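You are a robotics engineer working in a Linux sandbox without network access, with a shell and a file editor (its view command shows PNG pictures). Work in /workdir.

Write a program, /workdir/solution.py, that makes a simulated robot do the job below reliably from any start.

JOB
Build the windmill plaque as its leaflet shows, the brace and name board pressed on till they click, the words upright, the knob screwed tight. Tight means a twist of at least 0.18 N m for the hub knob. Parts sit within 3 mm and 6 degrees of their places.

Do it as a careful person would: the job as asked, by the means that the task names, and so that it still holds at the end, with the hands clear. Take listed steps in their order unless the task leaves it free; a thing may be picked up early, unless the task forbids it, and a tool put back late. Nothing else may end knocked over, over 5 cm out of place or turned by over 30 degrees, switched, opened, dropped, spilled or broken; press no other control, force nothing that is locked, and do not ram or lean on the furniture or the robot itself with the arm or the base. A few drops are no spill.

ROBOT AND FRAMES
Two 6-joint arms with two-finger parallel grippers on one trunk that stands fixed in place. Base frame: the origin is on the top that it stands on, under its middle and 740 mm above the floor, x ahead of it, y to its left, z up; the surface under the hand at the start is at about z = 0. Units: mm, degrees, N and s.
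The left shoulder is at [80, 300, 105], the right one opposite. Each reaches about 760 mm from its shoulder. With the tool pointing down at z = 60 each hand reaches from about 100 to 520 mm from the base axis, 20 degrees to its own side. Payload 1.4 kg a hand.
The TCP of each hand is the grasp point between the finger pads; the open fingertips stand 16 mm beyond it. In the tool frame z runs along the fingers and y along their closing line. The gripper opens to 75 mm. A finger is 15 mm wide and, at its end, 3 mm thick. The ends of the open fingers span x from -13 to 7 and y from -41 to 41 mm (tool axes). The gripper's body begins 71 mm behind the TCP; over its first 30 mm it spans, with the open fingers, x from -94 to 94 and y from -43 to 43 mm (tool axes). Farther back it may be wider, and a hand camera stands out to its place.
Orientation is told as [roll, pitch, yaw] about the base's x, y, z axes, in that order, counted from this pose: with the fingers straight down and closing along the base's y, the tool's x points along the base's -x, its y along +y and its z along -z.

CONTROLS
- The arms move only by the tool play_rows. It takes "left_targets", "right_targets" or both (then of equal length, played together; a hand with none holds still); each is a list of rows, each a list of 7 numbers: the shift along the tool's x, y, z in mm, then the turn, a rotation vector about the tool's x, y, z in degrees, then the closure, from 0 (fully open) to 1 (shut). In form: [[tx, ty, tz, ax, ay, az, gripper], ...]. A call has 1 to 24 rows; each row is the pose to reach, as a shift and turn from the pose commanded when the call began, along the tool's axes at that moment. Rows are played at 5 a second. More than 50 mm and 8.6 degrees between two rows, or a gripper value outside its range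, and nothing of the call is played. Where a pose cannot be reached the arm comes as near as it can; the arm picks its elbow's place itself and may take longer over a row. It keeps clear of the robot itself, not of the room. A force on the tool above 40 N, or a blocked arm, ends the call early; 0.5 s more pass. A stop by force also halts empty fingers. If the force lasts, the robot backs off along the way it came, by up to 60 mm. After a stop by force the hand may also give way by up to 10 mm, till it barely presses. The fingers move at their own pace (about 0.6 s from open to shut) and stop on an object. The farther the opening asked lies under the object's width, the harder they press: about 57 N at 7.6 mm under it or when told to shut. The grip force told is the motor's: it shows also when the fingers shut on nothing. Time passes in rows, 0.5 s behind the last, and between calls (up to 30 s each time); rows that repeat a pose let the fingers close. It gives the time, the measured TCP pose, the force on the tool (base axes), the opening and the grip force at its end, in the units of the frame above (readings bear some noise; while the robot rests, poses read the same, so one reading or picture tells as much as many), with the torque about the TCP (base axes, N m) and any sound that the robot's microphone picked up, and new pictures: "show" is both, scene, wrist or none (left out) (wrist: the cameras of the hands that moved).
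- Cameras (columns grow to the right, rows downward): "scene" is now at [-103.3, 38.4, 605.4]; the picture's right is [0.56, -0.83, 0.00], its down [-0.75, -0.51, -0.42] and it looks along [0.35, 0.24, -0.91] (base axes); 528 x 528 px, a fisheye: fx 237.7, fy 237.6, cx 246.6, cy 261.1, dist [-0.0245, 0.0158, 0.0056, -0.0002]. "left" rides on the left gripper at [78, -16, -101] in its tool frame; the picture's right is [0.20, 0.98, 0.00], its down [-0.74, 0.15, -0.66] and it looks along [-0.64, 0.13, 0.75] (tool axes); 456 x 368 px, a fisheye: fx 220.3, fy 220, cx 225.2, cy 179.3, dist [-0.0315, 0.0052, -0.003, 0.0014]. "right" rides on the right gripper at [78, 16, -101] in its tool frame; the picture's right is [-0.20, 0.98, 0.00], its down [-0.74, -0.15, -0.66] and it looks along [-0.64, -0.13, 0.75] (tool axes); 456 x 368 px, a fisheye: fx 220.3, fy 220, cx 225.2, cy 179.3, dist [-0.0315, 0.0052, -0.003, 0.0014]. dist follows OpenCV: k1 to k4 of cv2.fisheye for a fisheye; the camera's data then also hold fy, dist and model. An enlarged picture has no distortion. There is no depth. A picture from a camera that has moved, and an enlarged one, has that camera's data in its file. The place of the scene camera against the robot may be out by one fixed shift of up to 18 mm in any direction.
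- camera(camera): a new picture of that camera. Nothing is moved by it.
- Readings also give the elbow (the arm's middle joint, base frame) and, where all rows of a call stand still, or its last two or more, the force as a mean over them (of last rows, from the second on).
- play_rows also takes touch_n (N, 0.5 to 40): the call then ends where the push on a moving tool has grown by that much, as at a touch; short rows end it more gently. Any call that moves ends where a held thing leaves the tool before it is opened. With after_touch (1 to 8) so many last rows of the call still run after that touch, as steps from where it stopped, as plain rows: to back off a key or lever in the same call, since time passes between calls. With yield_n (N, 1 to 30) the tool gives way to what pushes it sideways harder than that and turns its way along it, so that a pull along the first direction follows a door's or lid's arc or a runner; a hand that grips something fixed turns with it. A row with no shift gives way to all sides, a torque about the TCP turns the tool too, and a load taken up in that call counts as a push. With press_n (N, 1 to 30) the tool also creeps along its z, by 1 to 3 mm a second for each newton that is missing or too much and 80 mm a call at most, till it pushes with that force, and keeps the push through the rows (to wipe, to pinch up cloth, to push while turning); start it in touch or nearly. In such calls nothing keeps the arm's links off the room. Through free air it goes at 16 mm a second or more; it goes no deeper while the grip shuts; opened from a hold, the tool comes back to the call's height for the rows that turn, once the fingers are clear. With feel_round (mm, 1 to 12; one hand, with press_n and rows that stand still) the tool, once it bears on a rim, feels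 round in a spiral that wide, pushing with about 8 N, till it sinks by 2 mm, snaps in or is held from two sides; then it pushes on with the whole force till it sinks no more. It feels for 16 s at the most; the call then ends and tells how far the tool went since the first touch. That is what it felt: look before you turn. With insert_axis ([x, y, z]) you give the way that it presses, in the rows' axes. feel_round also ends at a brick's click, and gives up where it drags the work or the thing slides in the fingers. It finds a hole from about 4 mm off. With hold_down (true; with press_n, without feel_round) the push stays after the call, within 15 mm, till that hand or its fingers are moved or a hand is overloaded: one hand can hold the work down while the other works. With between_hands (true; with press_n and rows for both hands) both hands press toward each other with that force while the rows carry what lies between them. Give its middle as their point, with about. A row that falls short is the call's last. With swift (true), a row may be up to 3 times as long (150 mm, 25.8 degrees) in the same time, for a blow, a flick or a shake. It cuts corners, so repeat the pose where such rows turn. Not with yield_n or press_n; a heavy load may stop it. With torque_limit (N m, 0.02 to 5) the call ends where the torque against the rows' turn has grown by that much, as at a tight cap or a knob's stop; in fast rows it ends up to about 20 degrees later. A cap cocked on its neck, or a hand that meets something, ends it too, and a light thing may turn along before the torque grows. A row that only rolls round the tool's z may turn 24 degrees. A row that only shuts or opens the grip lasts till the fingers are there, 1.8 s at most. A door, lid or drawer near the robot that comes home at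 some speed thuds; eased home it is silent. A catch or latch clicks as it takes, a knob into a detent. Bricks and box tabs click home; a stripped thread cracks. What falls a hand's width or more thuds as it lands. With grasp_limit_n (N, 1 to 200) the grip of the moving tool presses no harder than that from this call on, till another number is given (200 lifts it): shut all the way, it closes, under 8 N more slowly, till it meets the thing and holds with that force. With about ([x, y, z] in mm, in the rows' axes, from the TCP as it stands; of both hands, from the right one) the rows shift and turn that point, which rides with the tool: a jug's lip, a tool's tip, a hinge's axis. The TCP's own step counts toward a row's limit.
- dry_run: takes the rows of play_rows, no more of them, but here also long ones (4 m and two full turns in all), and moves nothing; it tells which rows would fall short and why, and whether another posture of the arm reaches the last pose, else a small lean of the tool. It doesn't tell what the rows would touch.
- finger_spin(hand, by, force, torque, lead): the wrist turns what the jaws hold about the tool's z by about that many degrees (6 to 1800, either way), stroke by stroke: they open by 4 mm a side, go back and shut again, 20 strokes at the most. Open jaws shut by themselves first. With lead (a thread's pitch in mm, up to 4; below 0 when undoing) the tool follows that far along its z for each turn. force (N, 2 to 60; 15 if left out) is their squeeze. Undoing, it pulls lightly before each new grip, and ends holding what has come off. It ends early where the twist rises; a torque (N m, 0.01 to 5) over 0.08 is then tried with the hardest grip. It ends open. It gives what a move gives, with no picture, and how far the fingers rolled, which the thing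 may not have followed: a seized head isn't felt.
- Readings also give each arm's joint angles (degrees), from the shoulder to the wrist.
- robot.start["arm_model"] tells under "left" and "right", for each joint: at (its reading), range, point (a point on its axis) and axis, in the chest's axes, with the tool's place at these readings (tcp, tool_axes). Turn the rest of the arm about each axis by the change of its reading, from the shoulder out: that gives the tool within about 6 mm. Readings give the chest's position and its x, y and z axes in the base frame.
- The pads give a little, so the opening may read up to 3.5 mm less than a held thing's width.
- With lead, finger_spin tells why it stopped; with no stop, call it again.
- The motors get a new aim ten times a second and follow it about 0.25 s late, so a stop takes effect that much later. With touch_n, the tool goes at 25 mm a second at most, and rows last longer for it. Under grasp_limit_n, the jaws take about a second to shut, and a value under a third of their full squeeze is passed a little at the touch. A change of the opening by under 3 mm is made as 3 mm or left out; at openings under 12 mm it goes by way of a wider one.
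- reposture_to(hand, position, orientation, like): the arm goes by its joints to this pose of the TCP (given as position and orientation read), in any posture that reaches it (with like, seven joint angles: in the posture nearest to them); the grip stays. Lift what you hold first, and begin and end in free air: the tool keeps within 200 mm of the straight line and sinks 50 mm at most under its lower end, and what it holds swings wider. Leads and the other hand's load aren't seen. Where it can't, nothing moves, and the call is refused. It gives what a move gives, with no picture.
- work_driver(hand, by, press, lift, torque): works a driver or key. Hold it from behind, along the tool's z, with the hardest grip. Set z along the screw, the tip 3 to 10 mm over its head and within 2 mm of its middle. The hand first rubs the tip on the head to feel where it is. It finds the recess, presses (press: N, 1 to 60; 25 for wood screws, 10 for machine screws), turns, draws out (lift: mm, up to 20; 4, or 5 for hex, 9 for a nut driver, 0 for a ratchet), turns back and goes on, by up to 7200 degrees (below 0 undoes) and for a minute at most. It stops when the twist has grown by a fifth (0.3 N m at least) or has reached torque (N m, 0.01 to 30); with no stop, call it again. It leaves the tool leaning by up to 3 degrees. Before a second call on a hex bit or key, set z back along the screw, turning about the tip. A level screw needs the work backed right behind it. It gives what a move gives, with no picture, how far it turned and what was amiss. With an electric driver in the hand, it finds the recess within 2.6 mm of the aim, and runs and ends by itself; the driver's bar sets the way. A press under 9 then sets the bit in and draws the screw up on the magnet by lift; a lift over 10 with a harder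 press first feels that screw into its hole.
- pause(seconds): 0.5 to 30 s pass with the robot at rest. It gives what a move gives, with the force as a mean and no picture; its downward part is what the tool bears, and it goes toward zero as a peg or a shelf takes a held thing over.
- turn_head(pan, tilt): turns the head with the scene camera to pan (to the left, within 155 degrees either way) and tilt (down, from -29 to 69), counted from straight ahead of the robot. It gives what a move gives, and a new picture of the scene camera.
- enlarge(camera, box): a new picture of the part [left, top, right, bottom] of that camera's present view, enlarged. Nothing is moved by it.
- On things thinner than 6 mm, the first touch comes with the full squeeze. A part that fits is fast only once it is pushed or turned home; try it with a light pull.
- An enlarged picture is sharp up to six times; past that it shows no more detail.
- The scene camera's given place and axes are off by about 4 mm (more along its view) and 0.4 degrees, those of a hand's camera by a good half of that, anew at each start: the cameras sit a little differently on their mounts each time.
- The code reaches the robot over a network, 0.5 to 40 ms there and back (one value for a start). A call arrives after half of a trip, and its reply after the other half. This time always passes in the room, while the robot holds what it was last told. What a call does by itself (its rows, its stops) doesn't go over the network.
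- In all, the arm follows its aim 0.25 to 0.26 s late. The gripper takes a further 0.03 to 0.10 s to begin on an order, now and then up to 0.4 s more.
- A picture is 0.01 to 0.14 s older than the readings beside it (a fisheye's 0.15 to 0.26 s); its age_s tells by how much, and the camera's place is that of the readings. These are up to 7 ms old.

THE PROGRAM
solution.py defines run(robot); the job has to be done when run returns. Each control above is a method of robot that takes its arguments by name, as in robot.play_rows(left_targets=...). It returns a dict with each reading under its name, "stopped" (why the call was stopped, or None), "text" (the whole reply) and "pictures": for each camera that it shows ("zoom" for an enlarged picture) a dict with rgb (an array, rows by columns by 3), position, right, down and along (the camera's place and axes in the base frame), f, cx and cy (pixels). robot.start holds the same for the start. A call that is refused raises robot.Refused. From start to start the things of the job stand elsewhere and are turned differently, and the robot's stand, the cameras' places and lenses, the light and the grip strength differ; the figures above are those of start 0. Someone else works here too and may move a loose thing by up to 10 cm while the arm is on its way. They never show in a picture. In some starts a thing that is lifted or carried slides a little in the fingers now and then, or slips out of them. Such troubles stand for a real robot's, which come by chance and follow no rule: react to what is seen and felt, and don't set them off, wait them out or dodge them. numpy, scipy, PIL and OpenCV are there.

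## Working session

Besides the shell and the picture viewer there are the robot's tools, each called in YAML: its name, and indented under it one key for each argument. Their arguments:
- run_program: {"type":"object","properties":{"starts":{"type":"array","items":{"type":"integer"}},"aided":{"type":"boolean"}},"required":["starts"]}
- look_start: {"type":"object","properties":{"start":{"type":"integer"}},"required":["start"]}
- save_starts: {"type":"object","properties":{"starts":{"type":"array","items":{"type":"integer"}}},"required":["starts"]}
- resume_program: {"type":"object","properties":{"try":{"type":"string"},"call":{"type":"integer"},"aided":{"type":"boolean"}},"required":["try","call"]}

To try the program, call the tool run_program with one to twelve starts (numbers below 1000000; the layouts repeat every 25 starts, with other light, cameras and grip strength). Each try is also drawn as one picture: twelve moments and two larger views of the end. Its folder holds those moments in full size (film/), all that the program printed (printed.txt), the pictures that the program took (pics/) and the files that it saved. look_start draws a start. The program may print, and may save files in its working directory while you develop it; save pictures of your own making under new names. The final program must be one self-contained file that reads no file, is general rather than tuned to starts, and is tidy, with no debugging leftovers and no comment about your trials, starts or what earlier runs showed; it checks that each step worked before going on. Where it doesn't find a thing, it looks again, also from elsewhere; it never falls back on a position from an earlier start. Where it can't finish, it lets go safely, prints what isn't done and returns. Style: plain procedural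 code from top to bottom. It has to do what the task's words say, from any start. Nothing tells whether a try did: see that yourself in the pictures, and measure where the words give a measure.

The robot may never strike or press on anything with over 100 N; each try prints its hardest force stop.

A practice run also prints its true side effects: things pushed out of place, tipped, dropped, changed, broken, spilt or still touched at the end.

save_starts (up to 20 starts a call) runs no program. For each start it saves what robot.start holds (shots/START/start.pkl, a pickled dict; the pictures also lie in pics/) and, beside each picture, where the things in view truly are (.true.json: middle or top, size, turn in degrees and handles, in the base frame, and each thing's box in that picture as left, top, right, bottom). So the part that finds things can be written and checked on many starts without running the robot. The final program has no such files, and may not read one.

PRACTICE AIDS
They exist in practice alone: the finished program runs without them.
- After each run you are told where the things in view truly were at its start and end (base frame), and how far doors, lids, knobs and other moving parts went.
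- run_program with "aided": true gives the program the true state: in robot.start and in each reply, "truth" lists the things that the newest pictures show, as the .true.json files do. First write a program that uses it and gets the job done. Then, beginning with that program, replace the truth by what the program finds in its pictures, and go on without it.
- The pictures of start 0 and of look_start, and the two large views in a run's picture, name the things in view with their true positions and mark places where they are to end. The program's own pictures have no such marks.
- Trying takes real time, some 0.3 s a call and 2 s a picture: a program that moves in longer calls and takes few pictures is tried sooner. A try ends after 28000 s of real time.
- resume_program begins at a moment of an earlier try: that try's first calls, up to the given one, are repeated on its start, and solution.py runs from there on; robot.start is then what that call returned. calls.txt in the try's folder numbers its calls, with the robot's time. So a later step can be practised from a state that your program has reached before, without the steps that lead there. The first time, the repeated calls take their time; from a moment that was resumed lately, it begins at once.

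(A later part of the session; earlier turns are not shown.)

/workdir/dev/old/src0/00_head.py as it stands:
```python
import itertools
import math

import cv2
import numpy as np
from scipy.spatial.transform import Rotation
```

```bash
cd /workdir; cat dev/rc; wc -l dev/src/*; ls dev dev/x; ls; cat dev/build.py; cat dev/src/00_head.py dev/src/05_dbg.py dev/src/10_pose.py dev/src/20_solids.py
```

```text
export OMP_NUM_THREADS=1 OPENBLAS_NUM_THREADS=1
cd /workdir/dev
   22 dev/src/00_head.py
   71 dev/src/05_dbg.py
   67 dev/src/10_pose.py
  123 dev/src/20_solids.py
  107 dev/src/25_kit.py
  149 dev/src/30_cam.py
  160 dev/src/35_fit.py
  149 dev/src/40_arm.py
  154 dev/src/50_look.py
  184 dev/src/55_find.py
  190 dev/src/60_move.py
  152 dev/src/65_plan.py
  281 dev/src/70_hand.py
  251 dev/src/80_task.py
 2060 total
dev:
__pycache__
b1.py
b2.py
b3.py
ba.py
ba2.py
build.py
c1.py
c2.py
cal.pkl
cols.pkl
crop.py
crop2.py
ed.py
env.py
k1.py
kin0.py
l1.py
lg
lib0.py
m1.py
m10.py
m11.py
m12.py
m2.py
m3.py
m4.py
m5.py
m6.py
m7.py
m8.py
m9.py
mont.py
o1.py
old
parts.py
plaque.pkl
rc
rp.py
src
survey.pkl
t1.py
t2.py
t3.py
t4.py
t5.py
v1.py
x

dev/x:
feel.py
knobview.py
scan.py
dev
pics
runs
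shots
solution.py
start0
import glob,sys,re
def source(dbg=True):
    out=''
    for f in sorted(glob.glob('/workdir/dev/src/*.py')):
        if 'dbg' in f and not dbg: continue
        t=open(f).read()
        if not dbg: t=''.join(l for l in t.splitlines(True) if not l.rstrip().endswith('# dbg'))
        out+=t
    return out.rstrip()+'\n'
if __name__=='__main__':
    final='final' in sys.argv
    t=source(not final)
    for a in sys.argv[1:]:
        if a.endswith('.py'): t+='\n\n'+open(a).read()
    compile(t,'solution.py','exec');open('/workdir/solution.py','w').write(t);print(len(t.splitlines()),'lines')
"""Builds the windmill plaque: legs, brace, name board, wheel, red sails, silver sails, cover, knob.

The arms' readings are off by centimetres, so the mat and the plaque serve as landmarks: in every picture the
outlines of solid models are fitted to the edges seen, which places the camera, the parts and what the hand holds.
Lengths are in mm and angles in degrees.
"""
import itertools
import math

import cv2
import numpy as np
from scipy.linalg import block_diag
from scipy.ndimage import gaussian_filter1d, maximum_filter1d
from scipy.spatial.distance import cdist
from scipy.spatial.transform import Rotation
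from scipy.special import expit


class Trouble(Exception):
    """A step that did not work and has to be tried anew."""


import pickle, copy, os, time, gzip, glob
DBG = {"n": 0, "calls": 0, "file": None, "on": os.path.basename(os.getcwd()) != "dev", "t": 0, "truth": {}, "last": (None, 2)}
np.set_printoptions(suppress=True, precision=2, linewidth=200)


def note(*a):
    text = " ".join("%.2f" % x if isinstance(x, float) else str(x) for x in a)
    if DBG["on"]:
        DBG["file"] = DBG["file"] or open("log.txt", "w")
        print("[%d]" % DBG["calls"], text, file=DBG["file"], flush=True)
    elif DBG.get("say"):
        print(text)


def packed(x):
    if isinstance(x, dict):
        if "paints" in x:
            return {k: v for k, v in x.items() if k not in ("paints", "rgb")}
        if "planes" in x:
            for k, v in BODY.items():
                if v is x: return "BODY:" + k
        return {k: packed(v) for k, v in x.items() if k not in ("robot", "pictures", "truth")}
    return type(x)(packed(v) for v in x) if isinstance(x, (list, tuple)) else x


def unpacked(x, folder=None):
    if isinstance(x, str) and x.startswith("BODY:"): return BODY[x[5:]]
    if isinstance(x, dict):
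        if "png" in x or "src" in x:
            q = {k: v for k, v in x.items() if k != "png"}
            if "src" in x: q["src"] = (x["src"][0] or folder, x["src"][1])
            q["rgb"] = (cv2.imdecode(x["png"], 1) if "png" in x else cv2.imread(sorted(glob.glob(q["src"][0] + "/pics/*.png"), key=lambda f: int(os.path.basename(f).split("_")[0]))[q["src"][1]])[..., ::-1]).astype(np.float32)
            q["paints"] = paints(q["rgb"], np.array(x.get("gains", np.ones(3))))
            return q
        return {k: unpacked(v, folder) for k, v in x.items()}
    return type(x)(unpacked(v, folder) for v in x) if isinstance(x, (list, tuple)) else x


def raw_kept(f):
    data = open(f, "rb").read()
    return pickle.loads(gzip.decompress(data) if data[:2] == b"\x1f\x8b" else data)


def kept(f):
    a, t = raw_kept(f)
    return unpacked(a, os.path.dirname(os.path.dirname(f))), t


def keep(name, *args):
    if DBG["on"]:
        os.makedirs("keep", exist_ok=True)
        DBG["n"] += 1
        open("keep/%04d_%04d_%s.pkl" % (DBG["calls"], DBG["n"], name), "wb").write(gzip.compress(pickle.dumps((packed(args), DBG["truth"])), 1))


def thaw(robot, run, call, name):
    a, _ = kept(sorted(glob.glob("/workdir/runs/%s/keep/%04d_*_%s.pkl" % (run, call, name)))[0])
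    a[0]["robot"] = robot
    DBG["calls"], DBG["last"] = call, (None, len(robot.start.get("pictures") or ()) - 1)
    return a


def record(control, arguments, reply):
    DBG["calls"] += 1
    DBG["last"] = (None, DBG["last"][1] + len(reply.get("pictures") or ()))
    if "truth" in reply and reply.get("pictures"): DBG["truth"] = reply["truth"]
    if DBG["on"]:
        with open("replies.pkl", "ab") as f:
            pickle.dump((DBG["calls"], control, arguments, {k: v for k, v in reply.items() if k != "pictures"}), f)


# ---------------------------------------------------------------- poses (4 x 4 matrices)

UP = np.array([0.0, 0.0, 1.0])


def shift(x=0.0, y=0.0, z=0.0):
    pose = np.eye(4)
    pose[:3, 3] = x, y, z
    return pose


def turn(x=0.0, y=0.0, z=0.0):
    """The pose of a rotation vector."""
    pose = np.eye(4)
    pose[:3, :3] = cv2.Rodrigues(np.radians([x, y, z], dtype=float))[0]
    return pose


def inv(pose):
    out = np.eye(4)
    out[:3, :3] = pose[:3, :3].T
    out[:3, 3] = -pose[:3, :3].T @ pose[:3, 3]
    return out


def carry(pose, points):
    return np.asarray(points, float) @ pose[:3, :3].T + pose[:3, 3]


def nudged(pose, step):
    """The pose shifted by step[:3] and turned about its own origin by step[3:], in outer axes."""
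    out = pose.copy()
    out[:3, :3] = turn(*step[3:])[:3, :3] @ pose[:3, :3]
    out[:3, 3] += step[:3]
    return out


def gap(start, end):
    """The step that nudges start onto end."""
    spin = Rotation.from_matrix(end[:3, :3] @ start[:3, :3].T).as_rotvec(degrees=True)
    return np.r_[end[:3, 3] - start[:3, 3], spin]


def heading(pose):
    return math.degrees(math.atan2(pose[1, 0], pose[0, 0]))


def lean(pose):
    return math.degrees(math.acos(np.clip(pose[2, 2], -1.0, 1.0)))


def unit(vectors):
    return vectors / (np.linalg.norm(vectors, axis=-1, keepdims=True) + 1e-12)


def spread(*deviations):
    """The covariance of a nudge with these standard deviations."""
    return np.diag(np.square(deviations, dtype=float))


def spread_about(pivot, covariance, pose):
    """The covariance of a nudge of the pose, from that of a nudge about the pivot and in its axes."""
    slopes = block_diag(pivot[:3, :3], pivot[:3, :3])
    slopes[:3, 3:] = np.radians(np.cross(pivot[:3, :3].T, pose[:3, 3] - pivot[:3, 3]).T)
    return slopes @ covariance @ slopes.T


# ---------------------------------------------------------------- solids

def rectangle(x0, x1, y0, y1):
    return np.array([[x0, y0], [x1, y0], [x1, y1], [x0, y1]], float)


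def circle(radius, x=0.0, y=0.0, sides=32):
    angles = np.arange(sides) * 2 * np.pi / sides
    return np.c_[x + radius * np.cos(angles), y + radius * np.sin(angles)]


def at_height(outline, z):
    return np.c_[outline, np.full(len(outline), float(z))]


def loft(rings, paint, pose=np.eye(4)):
    """A convex solid through rings of corners, listed from the bottom up and anticlockwise.

    Each of its edges holds its two ends and the normals of the two faces that meet there.
    """
    rings = carry(pose, np.array(rings))
    ahead = np.roll(rings, -1, axis=1)
    sides = unit(np.cross(ahead[1:] - rings[:-1], rings[1:] - ahead[:-1]))
    ends = unit(np.cross(rings, ahead).sum(axis=1))
    count = rings.shape[1]
    layers = np.concatenate([np.tile(-ends[0], (1, count, 1)), sides, np.tile(ends[-1], (1, count, 1))])
    edges = [np.stack([rings, ahead, layers[:-1], layers[1:]], axis=2),
             np.stack([rings[:-1], rings[1:], sides, np.roll(sides, 1, axis=1)], axis=2)]
    normals = np.vstack([sides.reshape(-1, 3), -ends[0], ends[-1]])
    anchors = np.vstack([rings[:-1].reshape(-1, 3), rings[0, 0], rings[-1, 0]])
    return {"edges": np.vstack([edge.reshape(-1, 4, 3) for edge in edges]), "paint": paint,
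            "planes": np.c_[normals, (normals * anchors).sum(axis=1)], "corners": rings.reshape(-1, 3)}


def prism(outline, z0, z1, paint, pose=np.eye(4)):
    return loft([at_height(outline, z0), at_height(outline, z1)], paint, pose)


def lathe(profile, paint, x=0.0, y=0.0, sides=32):
    return loft([at_height(circle(radius, x, y, sides), z) for radius, z in profile], paint)


def rod(start, end, radius):
    way = unit(np.subtract(end, start))
    pose = shift(*start)
    pose[:3, :3] = Rotation.align_vectors([way], [UP])[0].as_matrix()
    return prism(circle(radius, sides=8), -0.8 * radius, math.dist(start, end) + 0.8 * radius, "black", pose)


def drawn(outline, z, paint):
    """A line on a top face: it shows where that face does, and hides nothing."""
    points = at_height(outline, z)
    normals = np.tile(UP, (len(points) - 1, 1))
    return {"edges": np.stack([points[:-1], points[1:], normals, normals], axis=1), "paint": paint}


def pierced(outer, inner, z0, z1, paint, hole_paint):
    """The pieces of a prism with a hole: the edges of both walls, and the sectors that hide what lies behind."""
    wall = prism(inner, z0, z1, paint)["edges"][:2 * len(inner)]
    wall[:, 2:, :2] *= -1
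    pieces = [{"edges": prism(outer, z0, z1, paint)["edges"], "paint": paint}, {"edges": wall, "paint": hole_paint}]
    share = len(outer) // len(inner)
    for i in range(len(inner)):
        arc = np.roll(outer, -share * i, axis=0)[:share + 1]
        sector = prism(np.vstack([inner[i], arc, inner[(i + 1) % len(inner)]]), z0, z1, paint)
        pieces.append({**sector, "edges": sector["edges"][:0]})
    return pieces


def shape(pieces):
    edges = np.vstack([piece["edges"] for piece in pieces])
    fold = (edges[:, 2] * edges[:, 3]).sum(axis=1)
    solids = [piece for piece in pieces if "planes" in piece]
    most = max(len(solid["planes"]) for solid in solids)
    centres = np.array([solid["corners"].mean(axis=0) for solid in solids])
    return {"edges": edges,
            "paint": np.repeat([piece["paint"] for piece in pieces], [len(piece["edges"]) for piece in pieces]),
            "sharp": (fold < 0.5) | (fold > 0.99999),
            "planes": np.array([np.resize(solid["planes"], (most, 4)) for solid in solids]),
            "corners": [solid["corners"] for solid in solids],
            "centres": centres,
            "radii": np.array([np.linalg.norm(solid["corners"] - centre, axis=1).max()
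                               for solid, centre in zip(solids, centres)])}


def hidden(body, pose, eye, points, margin=0.0):
    """Which points the body, grown by the margin, hides from the eye."""
    back = inv(pose)
    eye, points = carry(back, eye), carry(back, points)
    ways, centres = points - eye, body["centres"] - eye
    lengths = (ways ** 2).sum(axis=1, keepdims=True)
    reach = ways @ centres.T
    share = np.clip(reach / lengths, 0.0, 1.0)
    miss = (centres ** 2).sum(axis=1) - share * (2 * reach - share * lengths)
    rows, solids = np.nonzero(miss < (body["radii"] + 2 * margin) ** 2)
    planes = body["planes"][solids]
    near = (body["planes"] @ np.r_[eye, -1.0] - margin)[solids]
    far = np.einsum("nkj,nj->nk", planes[..., :3], points[rows]) - planes[..., 3] - margin
    with np.errstate(divide="ignore", invalid="ignore"):
        crossing = near / (near - far)
    enter = np.where(near > 0, np.where(far > 0, 1.0, crossing), 0.0).max(axis=1)
    leave = np.where(far > 0, crossing, 1.0).min(axis=1)
    out = np.zeros(len(points), bool)
    out[rows[enter < leave]] = True
    return out


def skin(body, spacing=7.0):
    """Points spread over the edges of a body."""
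    shares = np.linspace(0, 1, 24)[:, None, None]
    points = (body["edges"][:, 0] * (1 - shares) + body["edges"][:, 1] * shares).reshape(-1, 3)
    points = points[np.argsort(points[:, 2], kind="stable")]
    return points[np.unique(np.floor(points / spacing), axis=0, return_index=True)[1]]


def distance(points, body, pose, most=30.0):
    """How near the points come to a body, if nearer than the most that matters."""
    points = carry(inv(pose), points)
    rows, solids = np.nonzero(cdist(points, body["centres"]) < body["radii"] + most)
    planes = body["planes"][solids]
    return (np.einsum("nkj,nj->nk", planes[..., :3], points[rows]) - planes[..., 3]).max(axis=1).min(initial=most)
```

```bash
cd /workdir; cat dev/src/25_kit.py dev/src/30_cam.py
```

```text
# ---------------------------------------------------------------- the kit

MAT_TOP = 9.0
MAT_HALF = np.array([170.0, 430.0])
PLAQUE_TOP = 25.0
PLAQUE_HALF = np.array([150.0, 115.0])
UPPER_PEG, LOWER_PEG = np.array([-78.0, 34.0]), np.array([-126.0, 47.0])
PEG_TOP = 20.0
HUB_X, HUB_TOP, SCREW_TOP = 40.0, 30.0, 70.0
BAR_HEIGHT = 12.0
LEG_HOLES = (-60.4, -10.67)
WHEEL_DISC = 5.0
SAIL_RADIUS = 59.7
# The words on the name board, over 105 by 14 mm.
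WORDS = ["########..###....#######..####...###......###....###..###.###.###.###.",
         ".###..##..###....###..##...###..####......##......##..###...#..##...#.",
         ".###.#....####...###.###...####.####......##......##..###.##...##.....",
         ".#####...##.##...######....####.####......###.....##..######...#####..",
         ".###.#...######..###.##....#.#######......###....###..###......##.....",
         ".###....##...##..###.###...#.###.###......###..#####..###......##...##",
         "####...###..#########.###.###.##.###.....############.####....########"]


def mat_body():
    pieces = [prism(rectangle(-MAT_HALF[0], MAT_HALF[0], -MAT_HALF[1], MAT_HALF[1]), -0.05, 0.0, "green")]
    pieces += [drawn([[x, -405], [x, 405]], 0.0, "grid") for x in range(-160, 161, 40)]
    pieces += [drawn([[-158, y], [158, y]], 0.0, "grid") for y in range(-390, 411, 40)]
    return shape(pieces)


def leaflet_body():
    return shape([prism(rectangle(0, 4, -212, 212), 0.0, 303.0, "white", turn(y=29.4))])


def fittings():
    """The pegs, the hub, its square post and its screw."""
    pieces = [lathe([(3, 0.1), (3, PEG_TOP - 1.3), (1.7, PEG_TOP)], "wood", x, side * y, 12)
              for x, y in (UPPER_PEG, LOWER_PEG) for side in (1, -1)]
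    pieces.append(lathe([(20, 0.1), (20, HUB_TOP - 1), (19, HUB_TOP)], "black", HUB_X))
    pieces.append(loft([at_height(rectangle(HUB_X - half, HUB_X + half, -half, half), z)
                        for half, z in ((7, HUB_TOP + 0.1), (7, 43.8), (5, 45.8))], "wood"))
    pieces.append(lathe([(3, 45.9), (3, SCREW_TOP - 1.2), (1.8, SCREW_TOP)], "steel", HUB_X, sides=12))
    return pieces


def plaque_body():
    """The origin is the middle of its face; x points from the pegs to the hub."""
    grooves = [drawn([[-148, y], [148, y]], 0.0, "groove") for y in (-57.72, 0.0, 57.72)]
    return shape([prism(rectangle(-150, 150, -115, 115), -14.0, 0.0, "white"), *grooves, *fittings()])


def bar_body(length, width, paint, holes=()):
    pieces = [prism(rectangle(-length / 2, length / 2, -width / 2, width / 2), 0.0, BAR_HEIGHT, paint)]
    return shape(pieces + [drawn(circle(3.6, x, sides=16)[np.r_[:16, 0]], BAR_HEIGHT, "hole") for x in holes])


def wheel_body():
    pieces = pierced(circle(82, sides=48), circle(74.6, sides=24), 0.0, WHEEL_DISC, "black", "black")
    square, eighth = circle(7.35 * math.sqrt(2), sides=4), turn(z=45)[:2, :2]
    pieces += pierced(circle(28) @ eighth.T, square @ eighth.T, 0.0, WHEEL_DISC, "black", "hole")
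    pieces[-5]["edges"] = pieces[-5]["edges"][:4]
    pieces += pierced(circle(13.5) @ eighth.T, square @ eighth.T, WHEEL_DISC, 16.0, "black", "hole")
    pieces[-5]["edges"] = pieces[-5]["edges"][4:]
    arc = np.radians(np.linspace(11.8, 33.2, 4))
    wedge = np.vstack([[13.5, 5.6], 27.4 * np.c_[np.cos(arc), np.sin(arc)]])
    for angle in range(0, 360, 45):
        pieces.append(prism(rectangle(26, 76, -2.95, 2.95), 0.15, WHEEL_DISC - 0.1, "black", turn(z=angle)))
        pieces.append(prism(wedge, WHEEL_DISC + 0.1, 15.5, "black", turn(z=angle)))
        x, y, _ = carry(turn(z=angle), [22, 0, 0])
        pieces.append(lathe([(2, WHEEL_DISC + 0.1), (2, 11.8), (0.4, 13.4)], "wood", x, y, 8))
    return shape(pieces)


def sail_body(paint):
    """The origin is under its middle; x points from the stem to the blade."""
    corner = np.radians(np.linspace(0, 109, 5))
    half = np.vstack([np.c_[41 + 4 * np.cos(corner), 22.3 + 4 * np.sin(corner)], [-1.0, 12.0]])
    blade = prism(np.vstack([half, half[::-1] * [1, -1]]), -0.75, 0.75, paint, shift(z=12.9) @ turn(x=12))
    return shape([prism(rectangle(-45, 31, -5, 5), 0.0, BAR_HEIGHT, paint), blade])


def cover_body():
    rim = circle(3.75, sides=16)[np.r_[:16, 0]]
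    return shape([lathe([(28, 0), (28, 9.3), (26.5, 10.5)], "white", sides=48), drawn(rim, 10.5, "hole")])


def knob_body():
    foot = lathe([(10, 0), (10, 4)], "black")
    return shape([foot, lathe([(11.2, 4), (14, 8.8), (14, 19.4), (13, 22.2), (6.4, 29)], "black")])


# For each kind: its solid, its colour, and the turn after which its outline repeats.
KINDS = {"mat": (mat_body(), "green", 180), "plaque": (plaque_body(), "white", 180),
         "leaflet": (leaflet_body(), "white", 360),
         "leg": (bar_body(150, 14, "black", LEG_HOLES), "black", 180),
         "brace": (bar_body(90, 14, "black"), "black", 180),
         "name board": (bar_body(130, 28, "red"), "red", 180),
         "wheel": (wheel_body(), "black", 45),
         "red sail": (sail_body("red"), "red", 360), "silver sail": (sail_body("white"), "white", 360),
         "cover": (cover_body(), "white", 1), "knob": (knob_body(), "black", 1)}
BODY, PAINT, PERIOD = ({kind: entry[i] for kind, entry in KINDS.items()} for i in range(3))
PARTS = list(KINDS)[3:]
SKIN = {kind: skin(BODY[kind]) for kind in PARTS}
FITTINGS = shape(fittings())
MAT_RIM = {**BODY["mat"], "sharp": BODY["mat"]["paint"] != "grid"}


# ---------------------------------------------------------------- pictures

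def picture(data, gains):
    """A picture with its lens and its colours; gains are that camera's last white balance, kept up to date."""
    pose = shift(*data["position"])
    pose[:3, :3] = Rotation.from_matrix(np.column_stack([data["right"], data["down"], data["along"]])).as_matrix()
    rgb = np.ascontiguousarray(data["rgb"], np.float32)
    return {"rgb": rgb, "pose": pose, "paints": paints(rgb, gains),
            "src": DBG["last"], "gains": gains.copy(),  # dbg
            "focal": np.array([data["f"], data.get("fy", data["f"])], float),
            "centre": np.array([data["cx"], data["cy"]], float),
            "dist": np.array(data["dist"], float) if data.get("model") == "fisheye" else None}


def paints(rgb, gains):
    """How green, red, black and white each pixel is, after a white balance on the mat."""
    smooth = cv2.GaussianBlur(rgb, (0, 0), 0.7)
    red, green, blue = np.moveaxis(smooth, 2, 0)
    mat = (green > 1.17 * red) & (green > 1.05 * blue) & (green > 45)
    if mat.mean() > 0.03:
        gains[:] = np.array([81.0, 115.0, 90.0]) / np.median(smooth[mat], axis=0)
    red, green, blue = np.moveaxis(np.log(smooth * gains + 8), 2, 0)
    light = np.maximum(red, green)
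    greenish = expit((green - red - 0.16) / 0.03) * expit((green - blue - 0.07) / 0.04)
    reddish = expit((red - green - 0.45) / 0.06)
    plain = (1 - greenish) * (1 - reddish)
    cool = expit((blue - red + 0.14) / 0.025)
    bright = expit((light - math.log(100)) / 0.07)
    return {"green": greenish, "red": reddish * expit((blue - green + 0.3) / 0.04),
            "black": plain * (1 - bright) * expit((blue - red + 0.25) / 0.05),
            "white": np.maximum(plain * bright * cool, expit((smooth.min(axis=2) - 243) / 2))}


def bend(dist, angle):
    square = angle * angle
    return angle * (1 + square * (dist[0] + square * (dist[1] + square * (dist[2] + square * dist[3]))))


def project(pic, points):
    local = carry(inv(pic["pose"]), points)
    if pic["dist"] is None:
        scale = 1 / np.maximum(local[..., 2], 1e-3)
    else:
        radius = np.hypot(local[..., 0], local[..., 1]) + 1e-9
        scale = bend(pic["dist"], np.minimum(np.arctan2(radius, local[..., 2]), 1.5)) / radius
    return pic["centre"] + pic["focal"] * local[..., :2] * scale[..., None]


def in_view(pic, pixels, border=2.0):
    height, width = pic["rgb"].shape[:2]
    inside = ((pixels >= border) & (pixels <= np.array([width, height]) - 1 - border)).all(axis=-1)
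    if pic["dist"] is not None:
        inside &= np.linalg.norm((pixels - pic["centre"]) / pic["focal"], axis=-1) < 0.97
    return inside


def sample(image, pixels):
    """The image at an array of rows of pixels."""
    if not pixels.size:
        return np.zeros(pixels.shape[:2] + image.shape[2:])
    return cv2.remap(np.asarray(image, np.float32), np.asarray(pixels, np.float32), None, cv2.INTER_LINEAR,
                     borderMode=cv2.BORDER_REPLICATE)


def unseen(pic, points, blockers):
    """Which points lie outside the picture or behind one of the blockers (body, pose, margin)."""
    out = ~in_view(pic, project(pic, points))
    for body, pose, margin in blockers:
        out[~out] = hidden(body, pose, pic["pose"][:3, 3], points[~out], margin)
    return out


def outline(pic, body, pose, blockers=(), spacing=5.0):
    """Points along those edges of a body that the picture shows, with their outward normals in the picture."""
    eye = pic["pose"][:3, 3]
    edges = body["edges"]
    facing = np.einsum("nkj,nj->nk", edges[:, 2:], unit(carry(inv(pose), eye) - edges[:, 0]))
    rim = (facing[:, 0] > 0) != (facing[:, 1] > 0)
    shown = np.flatnonzero(rim | ((facing.min(axis=1) > 0.1) & body["sharp"]))
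    ends = unit(carry(pose, edges[shown, :2]) - eye)
    span = np.arccos(np.clip((ends[:, 0] * ends[:, 1]).sum(axis=1), -1, 1)) * pic["focal"][0] / spacing
    counts = np.diff(np.r_[0, np.floor(np.cumsum(span) + 0.5)]).astype(int)
    edge = np.repeat(shown, counts)
    share = (np.arange(len(edge)) - np.repeat(np.cumsum(counts) - counts, counts) + 0.5) / np.repeat(counts, counts)
    way = (edges[edge, 1] - edges[edge, 0]) @ pose[:3, :3].T
    points = carry(pose, edges[edge, 0]) + way * share[:, None]
    outward = unit(edges[edge, 2] + edges[edge, 3]) @ pose[:3, :3].T
    keep = ~unseen(pic, points + 0.1 * outward, [*blockers, (body, pose, 0.0)])
    edge, way, points, outward = edge[keep], unit(way[keep]), points[keep], outward[keep]
    pixels = project(pic, points)
    across = unit(np.cross(way, points - eye))
    across *= np.where((across * outward).sum(axis=1) < 0, -1.0, 1.0)[:, None]
    tangent = unit(project(pic, points + 0.1 * way) - pixels)
    normal = np.c_[-tangent[:, 1], tangent[:, 0]]
    scale = ((project(pic, points + 0.1 * across) - pixels) * normal).sum(axis=1) / 0.1
    return {"points": points, "pixels": pixels, "normal": normal * np.sign(scale)[:, None],
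            "across": across * np.abs(scale)[:, None], "paint": body["paint"][edge],
            "edge": edge, "share": share[keep],  # dbg
            "rim": rim[edge] & ~hidden(body, pose, eye, eye + 3 * (points + 0.5 * across - eye))}


def leverage(edge, pose):
    """How many pixels each point of an outline moves outward for each component of a nudge of that pose."""
    return np.c_[edge["across"], np.radians(np.cross(edge["points"] - pose[:3, 3], edge["across"]))]


def crossings(edge, reach):
    """Rows of pixels across an outline, from inside to outside."""
    return edge["pixels"][:, None] + np.arange(-reach - 4, reach + 5)[:, None] * edge["normal"][:, None]


def contrast(pic, edge, reach):
    """How strong an edge, or the thin line that is drawn there, shows at each step across an outline."""
    rows = crossings(edge, reach)
    along = 1.5 * edge["normal"][:, None, ::-1] * [-1, 1]
    colours = sum(sample(pic["rgb"], rows + side * along) for side in (-1, 0, 1)) / 3
    grey = colours.mean(axis=2)
    step = np.sqrt((gaussian_filter1d(colours, 1.0, axis=1, order=1) ** 2).mean(axis=2))
    hollow = gaussian_filter1d(grey, 1.5, axis=1, order=2)
    paint = edge["paint"][:, None]
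    strength = np.select([paint == "groove", paint == "grid"], [3 * hollow, -6 * hollow], step)
    strength *= 10 / np.sqrt(gaussian_filter1d(grey, 3.0, axis=1) + 10) * in_view(pic, rows, 1.0)
    return np.maximum(strength, 0)[:, 4:-4]


def likeness(pic, edge, reach):
    """How well each step across an outline passes for it, from 0 to 1: its colour has to end there."""
    rows = crossings(edge, reach)
    lines = np.isin(edge["paint"], ("grid", "groove"))
    out = np.minimum(contrast(pic, edge, reach) / 6, 1.0) * np.where(lines, 0.6, 0.2)[:, None]
    for paint, image in pic["paints"].items():
        chosen = edge["rim"] & (edge["paint"] == paint)
        values = sample(image, rows[chosen])
        fall = (values[:, 2:-6] - values[:, 6:-2]) * in_view(pic, rows[chosen, 4:-4], 3.0)
        out[chosen] = np.maximum(out[chosen], fall)
    return out


def nearest_edges(pic, edge, reach):
    """How far out from each point of an outline the picture's edge lies, and how strong it is."""
    strength = contrast(pic, edge, reach)
    before, here, after = strength[:, :-2], strength[:, 1:-1], strength[:, 2:]
    steps = np.arange(1 - reach, reach)
    peaks = here * (here >= before) * (here > after)
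    best = np.arange(len(peaks)), np.argmax(np.minimum(peaks, 12 + 0.2 * peaks) * np.exp(-2 * (steps / reach) ** 2), 1)
    fine = 0.5 * (before[best] - after[best]) / np.minimum(before[best] - 2 * here[best] + after[best], -1e-6)
    return steps[best[1]] + np.clip(fine, -0.5, 0.5), peaks[best]
```

```bash
cd /workdir; cat dev/src/35_fit.py dev/src/40_arm.py
```

```text
# ---------------------------------------------------------------- fitting solids to pictures
#
# A thing has a kind, a body, a pose and the covariance ("spread") of that pose. A shot has its pictures, all from
# one camera pose, the spread of that pose, and the blockers that hide things in it.

def thing(kind, pose, covariance, body=None):
    return {"kind": kind, "body": body or BODY[kind], "pose": pose, "spread": covariance}


def aim(shot, pose):
    for holder in (shot, *shot["pics"]):
        holder["pose"] = pose


def edges_of(shot, pic, item, others):
    spacing = {"mat": 8.0, "plaque": 5.0}.get(item["kind"], 3.0) * (1.0 if pic["dist"] is not None else 1.5)
    blockers = [(other["body"], other["pose"], 0.3) for other in others
                if other is not item and other["kind"] != "mat"]
    return outline(pic, item["body"], item["pose"], shot["blockers"] + blockers, spacing)


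def best_nudge(outlines, pose, covariance):
    """The likeliest nudge of a pose that lays outlines (picture, edge) on their pictures, by rounds of draws."""
    root = np.linalg.cholesky(covariance)
    slopes = np.vstack([leverage(edge, pose) for _, edge in outlines]) @ root
    if len(slopes) < 10:
        return np.zeros(6)
    reach = int(np.clip(3.5 * np.percentile(np.linalg.norm(slopes, axis=1), 90), 5, 70))
    fits = np.vstack([likeness(pic, edge, reach) for pic, edge in outlines])
    dice = np.random.default_rng(0)
    best, mean, scatter = np.zeros(6), np.zeros(6), 1.7 * np.eye(6)
    for blur in (0.12, 0.08, 0.05, 0.03, 0.0):
        width = max(0.7, blur * reach)
        table = np.pad(gaussian_filter1d(maximum_filter1d(fits, int(width) | 1), width), ((0, 0), (1, 1)))
        table /= math.sqrt(width)
        draws = np.vstack([best, dice.multivariate_normal(mean, scatter, 100 * min(reach, 25))])
        steps = np.clip(np.rint(draws @ slopes.T).astype(int) + reach + 1, 0, 2 * reach + 2)
        scores = table[np.arange(len(table)), steps].sum(axis=1)
        elite = draws[np.argsort(0.012 * (draws ** 2).sum(axis=1) - np.log(scores + 1e-6))[:30]]
        best, mean, scatter = elite[0], elite.mean(axis=0), 1.5 * np.cov(elite.T) + 1e-3 * np.eye(6)
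    return root @ best


def fit(shot, items, others=(), rough=(), reaches=(6, 4, 3, 3)):
    """Moves the camera and the items till their outlines lie on the pictures' edges.

    The rough ones (the shot itself, or items) are first sought over their whole spread. The others only hide.
    Each item gets its "seen" count of outline points and their "match" from 0 to 1.
    """
    movers, everything = [shot, *items], [*items, *others]
    starts = [mover.get("prior", mover["pose"]) for mover in movers]
    prior = block_diag(*[np.linalg.inv(mover["spread"]) for mover in movers])
    steps = np.array([gap(start, mover["pose"]) for start, mover in zip(starts, movers)])

    def move():
        aim(shot, nudged(starts[0], steps[0]))
        for item, start, step in zip(items, starts[1:], steps[1:]):
            item["pose"] = nudged(start, step)

    for mover in rough:
        index = [mover is each for each in movers].index(True)
        group = [mover] if index else items
        outlines = [(pic, edges_of(shot, pic, item, everything)) for pic in shot["pics"] for item in group]
        steps[index] += best_nudge(outlines, mover["pose"], mover["spread"]) * (1 if index else -1)
        move()
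    for reach in reaches:
        normal, pull = prior.copy(), -prior @ steps.ravel()
        for index, item in enumerate(items, 1):
            found = []
            for pic in shot["pics"]:
                edge = edges_of(shot, pic, item, everything)
                offsets, strength = nearest_edges(pic, edge, reach)
                scale = np.linalg.norm(edge["across"], axis=1)
                slack = np.hypot(0.55, 0.1 * scale) * max(1.0, reach / 3.6)
                weights = 0.15 * np.clip((strength - 1.5) / 6, 0, 1) / (slack ** 2 + offsets ** 2)
                slopes = np.zeros((len(offsets), len(movers), 6))
                slopes[:, 0], slopes[:, index] = -leverage(edge, shot["pose"]), leverage(edge, item["pose"])
                slopes = slopes.reshape(len(offsets), steps.size)
                # A whole outline may show a little too wide or too narrow; that says nothing about its distance.
                bulge = edge["rim"] * np.hypot(0.15, 0.12 * scale)
                common = weights * bulge / math.sqrt(1 + weights @ bulge ** 2)
                weighted = slopes * weights[:, None] - np.outer(common, common @ slopes)
                normal += weighted.T @ slopes
                pull += weighted.T @ offsets
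                telling = edge["rim"] | np.isin(edge["paint"], ("grid", "groove"))
                found.append((np.exp(-0.5 * (offsets / np.hypot(0.9, 0.2 * scale)) ** 2) * (strength > 2))[telling])
            found = np.concatenate(found)
            item["seen"], item["match"] = len(found), found.sum() / max(len(found), 1)
        steps += np.linalg.solve(normal, pull).reshape(-1, 6)
        move()
    covariance = np.linalg.inv(normal)
    for index, mover in enumerate(movers):
        mover.pop("prior", None)
        mover["spread"] = covariance[6 * index:6 * index + 6, 6 * index:6 * index + 6]


def sharpness(pic, points):
    """The picture's pixels per mm on level ground at these points."""
    ways = pic["pose"][:3, 3] - points
    return pic["focal"][0] * ways[..., 2] / (ways ** 2).sum(axis=-1)


def top_view(pic, low, high, z, cell, blockers):
    """A level grid of points (rows along x), their pixels, and which of them the picture shows well."""
    x, y = np.meshgrid(np.arange(low[0], high[0], cell), np.arange(low[1], high[1], cell), indexing="ij")
    points = np.dstack([x, y, np.full(x.shape, float(z))])
    known = ~unseen(pic, points.reshape(-1, 3), blockers).reshape(x.shape)
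    return points, project(pic, points), known & (sharpness(pic, points) > (0.27 if cell < 4 else 0.1))


def shadow(body, pose, eye, low, size, z, cell):
    """How much of each cell of a level grid a body covers, as seen from the eye."""
    mask = np.zeros(3 * np.array(size), np.uint8)
    for corners in body["corners"]:
        corners = carry(pose, corners)
        corners = eye + (corners - eye) * ((z - eye[2]) / np.minimum(corners[:, 2:] - eye[2], -20.0))
        hull = cv2.convexHull(np.rint(48 * (corners[:, 1::-1] - low[1::-1]) / cell + 16).astype(np.int32))
        cv2.fillConvexPoly(mask, hull, 255, shift=4)
    return cv2.resize(mask, None, fx=1 / 3, fy=1 / 3, interpolation=cv2.INTER_AREA).astype(np.float32) / 255


def grown(image, radius):
    width = 2 * round(radius) + 1
    return cv2.dilate(image.astype(np.float32), cv2.getStructuringElement(cv2.MORPH_ELLIPSE, (width, width)))


def search(pic, kind, poses, radius, blockers, cell=1.5):
    """Slides the poses within the radius to where the kind's colour fills its outline best, and ends around it.

    Gives the best one's score (1 for a perfect fit in full view), its share in view, its area and the pose.
    """
    body, eye = BODY[kind], pic["pose"][:3, 3]
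    middle = carry(poses[0], body["centres"][0] * UP)
    half = np.linalg.norm(np.vstack(body["corners"]), axis=1).max() + 25
    slack = round(radius / cell)
    low = middle[:2] - half - slack * cell
    _, pixels, known = top_view(pic, low, 2 * middle[:2] - low, middle[2], cell, blockers)
    paint = sample(pic["paints"][PAINT[kind]], pixels)
    if kind == "mat":
        paint += sample(sum(pic["paints"].values()) - pic["paints"]["green"], pixels) / 2
    elif PAINT[kind] == "red":
        paint = -grown(-grown(paint, 5 / cell), 5 / cell)
    known = known.astype(np.float32)
    paint = cv2.GaussianBlur(paint * known, (0, 0), 1.0)
    size = tuple(np.array(known.shape) - 2 * slack)
    results = []
    for pose in poses:
        inside = shadow(body, pose, eye, low + slack * cell, size, middle[2], cell)
        around = grown(inside, 5) - grown(inside, 2)
        inside = cv2.GaussianBlur(inside, (0, 0), 1.0)
        area = (inside ** 2).sum()
        scores = (cv2.matchTemplate(paint, 2 * inside - 0.7 * around, cv2.TM_CCORR)
                  - cv2.matchTemplate(known, inside ** 2, cv2.TM_CCORR))
        row, column = np.unravel_index(scores.argmax(), scores.shape)
        shown = (known[row:row + size[0], column:column + size[1]] * inside ** 2).sum()
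        results.append((scores[row, column] / area, shown / area, area * cell ** 2,
                        shift((row - slack) * cell, (column - slack) * cell) @ pose))
    return max(results, key=lambda result: result[0])


# ---------------------------------------------------------------- the arms' geometry

HANDS = ("left", "right")
SIDE = {"left": 1.0, "right": -1.0}
OTHER = {"left": "right", "right": "left"}
DOWN = np.diag([-1.0, 1.0, -1.0, 1.0])
# With the upper arm upright and the tool down: a point on each joint's axis, the axis, and the tool.
JOINT_POINTS = np.array([[60, 0, 64], [80, 0, 105], [80, 0, 369], [325, 0, 429], [325, 0, 355], [325, 0, 320]], float)
JOINT_AXES = np.array([[0, 0, -1], [0, 1, 0], [0, 1, 0], [0, 1, 0], [1, 0, 0], [0, 0, 1]], float)
JOINT_ZERO = np.array([0, 0, 90, 90, 90, 0], float)
JOINT_LOW = np.array([-148, -88, 2, -88, 2, -118], float)
JOINT_HIGH = np.array([173, 118, 175, 88, 178, 118], float)
TOOL_ZERO = shift(281.0, 0.0, 188.7) @ DOWN


def chain(hand, joints):
    """The joints' points and axes, and the tool's pose, at these joint angles."""
    mirror = np.array([SIDE[hand], 1.0, SIDE[hand]])
    pose = shift(0.0, 300.0 * SIDE[hand], 0.0)
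    points, axes = [], []
    for point, axis, angle in zip(JOINT_POINTS, JOINT_AXES * mirror, joints - JOINT_ZERO):
        points.append(carry(pose, point))
        axes.append(pose[:3, :3] @ axis)
        pose = pose @ shift(*point) @ turn(*(axis * angle)) @ shift(*-point)
    return np.array(points), np.array(axes), pose @ TOOL_ZERO


def joints_for(hand, tool):
    """The elbow-up joint angles for a tool pose, or None where it is too far away."""
    side = SIDE[hand]
    wrist = carry(tool, [-44.0, 0.0, -166.3]) - [60.0, 300.0 * side, 105.0]
    swing = math.atan2(wrist[1], wrist[0])
    local = turn(z=-math.degrees(swing))[:3, :3] @ tool[:3, :3] @ DOWN[:3, :3]
    pitch = math.atan2(local[0, 2], local[2, 2])
    sway = -math.asin(np.clip(local[1, 2], -1, 1))
    roll = math.atan2(local[1, 0], local[1, 1])
    out = math.hypot(wrist[0], wrist[1]) - 20.0 + 74.0 * math.sin(pitch)
    rise = wrist[2] + 74.0 * math.cos(pitch)
    upper, fore, crook = 264.0, math.hypot(245.0, 60.0), math.atan2(60.0, 245.0)
    span = math.hypot(out, rise)
    if not 40.0 < span < upper + fore:
        return None
    shoulder = math.atan2(out, rise) - math.acos((upper ** 2 + span ** 2 - fore ** 2) / (2 * upper * span))
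    elbow = math.acos((span ** 2 - upper ** 2 - fore ** 2) / (2 * upper * fore)) + crook - math.pi / 2
    return JOINT_ZERO + np.degrees([-side * swing, shoulder, elbow, pitch - shoulder - elbow, side * sway, side * roll])


# An arm's error: six joint offsets, the shift and the tilt of its base, and a nudge that holds only near one pose.
ERROR_SIZES = np.array([2.2] * 6 + [12.0, 12.0, 1.5, 0.15, 0.15] + [1.2] * 3 + [0.3] * 3)
LOCAL = slice(11, 17)


def base_error(error):
    return shift(*error[6:9]) @ turn(*error[9:11])


def tool_at(arm, joints, error=None):
    """Where the tool truly is at these joint readings."""
    error = arm["error"] if error is None else error
    return nudged(base_error(error) @ chain(arm["hand"], joints + error[:6])[2], error[LOCAL])


def readings_for(arm, tool):
    """The joint readings at which the tool truly has this pose, or None."""
    error = arm["error"]
    joints = joints_for(arm["hand"], inv(base_error(error)) @ nudged(tool, -error[LOCAL]))
    return None if joints is None else joints - error[:6]


def told_tool(reading, hand):
    pose = shift(*reading[hand + "_position"])
    pose[:3, :3] = Rotation.from_euler("xyz", reading[hand + "_orientation"], degrees=True).as_matrix()
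    return pose @ DOWN


def joints_now(cell, hand):
    joints = joints_for(hand, told_tool(cell["reading"], hand))
    return np.delete(np.array(cell["reading"][hand + "_joint angles"], float), 2) if joints is None else joints


def tool_now(cell, hand):
    return tool_at(cell["arms"][hand], joints_now(cell, hand))


def width_now(cell, hand):
    return cell["reading"][hand + "_width"]


# A finger's cross sections in the tool's axes: z, the span in x, and the thickness.
FINGER = [(-52.0, -51.7, 5.6, 23.9), (-13.0, -29.2, 5.3, 7.7), (16.0, -8.3, 4.5, 2.9)]
FINGERTIP = np.array([-1.9, 0.0, 16.0])
FULL_OPENING = 75.0


def finger_pieces(width, sections):
    pieces = []
    for side in (1, -1):
        rings = [at_height(rectangle(x0, x1, *sorted([side * (width / 2 + 0.36), side * (width / 2 + thickness)])), z)
                 for z, x0, x1, thickness in sections]
        pieces += [loft(pair, "black") for pair in zip(rings, rings[1:])]
    return pieces


def fingers_body(width):
    """The fingers, with only those edges that show as their outline."""
    pieces = finger_pieces(width, FINGER)
    for piece in pieces:
        piece["edges"] = piece["edges"][piece["edges"][:, :2, 2].max(axis=1) > FINGER[0][0]]
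    body = shape(pieces)
    body["sharp"][:] = False
    return body


def gripper_body(width):
    return shape([*finger_pieces(width, [(-75.0, -60.0, 8.0, 26.0), *FINGER]),
                  prism(rectangle(-95, 20, -50, 50), -200.0, -64.0, "black")])


def gripper_points(width):
    """Points all over the lower side of the hand, in the tool's axes."""
    z = np.array([16, 11, 5, -3, -13, -26, -39, -52.0])
    x0, x1, thickness = (np.interp(z, *np.array(FINGER).T[[0, i]]) for i in (1, 2, 3))
    fingers = [np.c_[x0 + share * (x1 - x0), side * (width / 2 + outer * thickness), z]
               for share in (0, 0.25, 0.5, 0.75, 1) for side in (1, -1) for outer in (0, 1)]
    body = itertools.product(np.linspace(-94, 94, 9), (-43, -15, 15, 43), (-71, -120))
    return np.vstack([*fingers, list(body), at_height(circle(50, -44, sides=8), -200)])


def stand_pieces():
    """The arms' feet and the pole of the scene camera."""
    pieces = [lathe([(44, 0), (44, 55)], "black", 8, sides=12), rod([8, 0, 50], [-120, 0, 500], 24)]
    for y in (300, -300):
        pieces += [prism(rectangle(25, 95, y - 100, y + 100), 0.0, 8.0, "black"),
                   lathe([(48, 0), (48, 140)], "black", 62, y, 12)]
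    return pieces


def arm_pieces(cell, hand):
    arm = cell["arms"][hand]
    points, _, tool = chain(hand, joints_now(cell, hand) + arm["error"][:6])
    points, tool = carry(base_error(arm["error"]), points), base_error(arm["error"]) @ tool
    crook = points[2] + 60 * unit(np.cross(points[3] - points[2], np.cross(UP, points[3] - points[0])))
    return [rod(points[1], points[2], 45), rod(points[2], crook, 50), rod(crook, points[3], 45),
            rod(points[3], points[4], 45), rod(points[4], carry(tool, [-44, 0, -100]), 45),
            prism(rectangle(-95, 100, -62, 62), -125.0, -50.0, "black", tool),
            *[prism(rectangle(-45, 6, y - 15, y + 15), -50.0, 16.0, "black", tool)
              for y in np.array([1, -1]) * (width_now(cell, hand) / 2 + 10)]]
```

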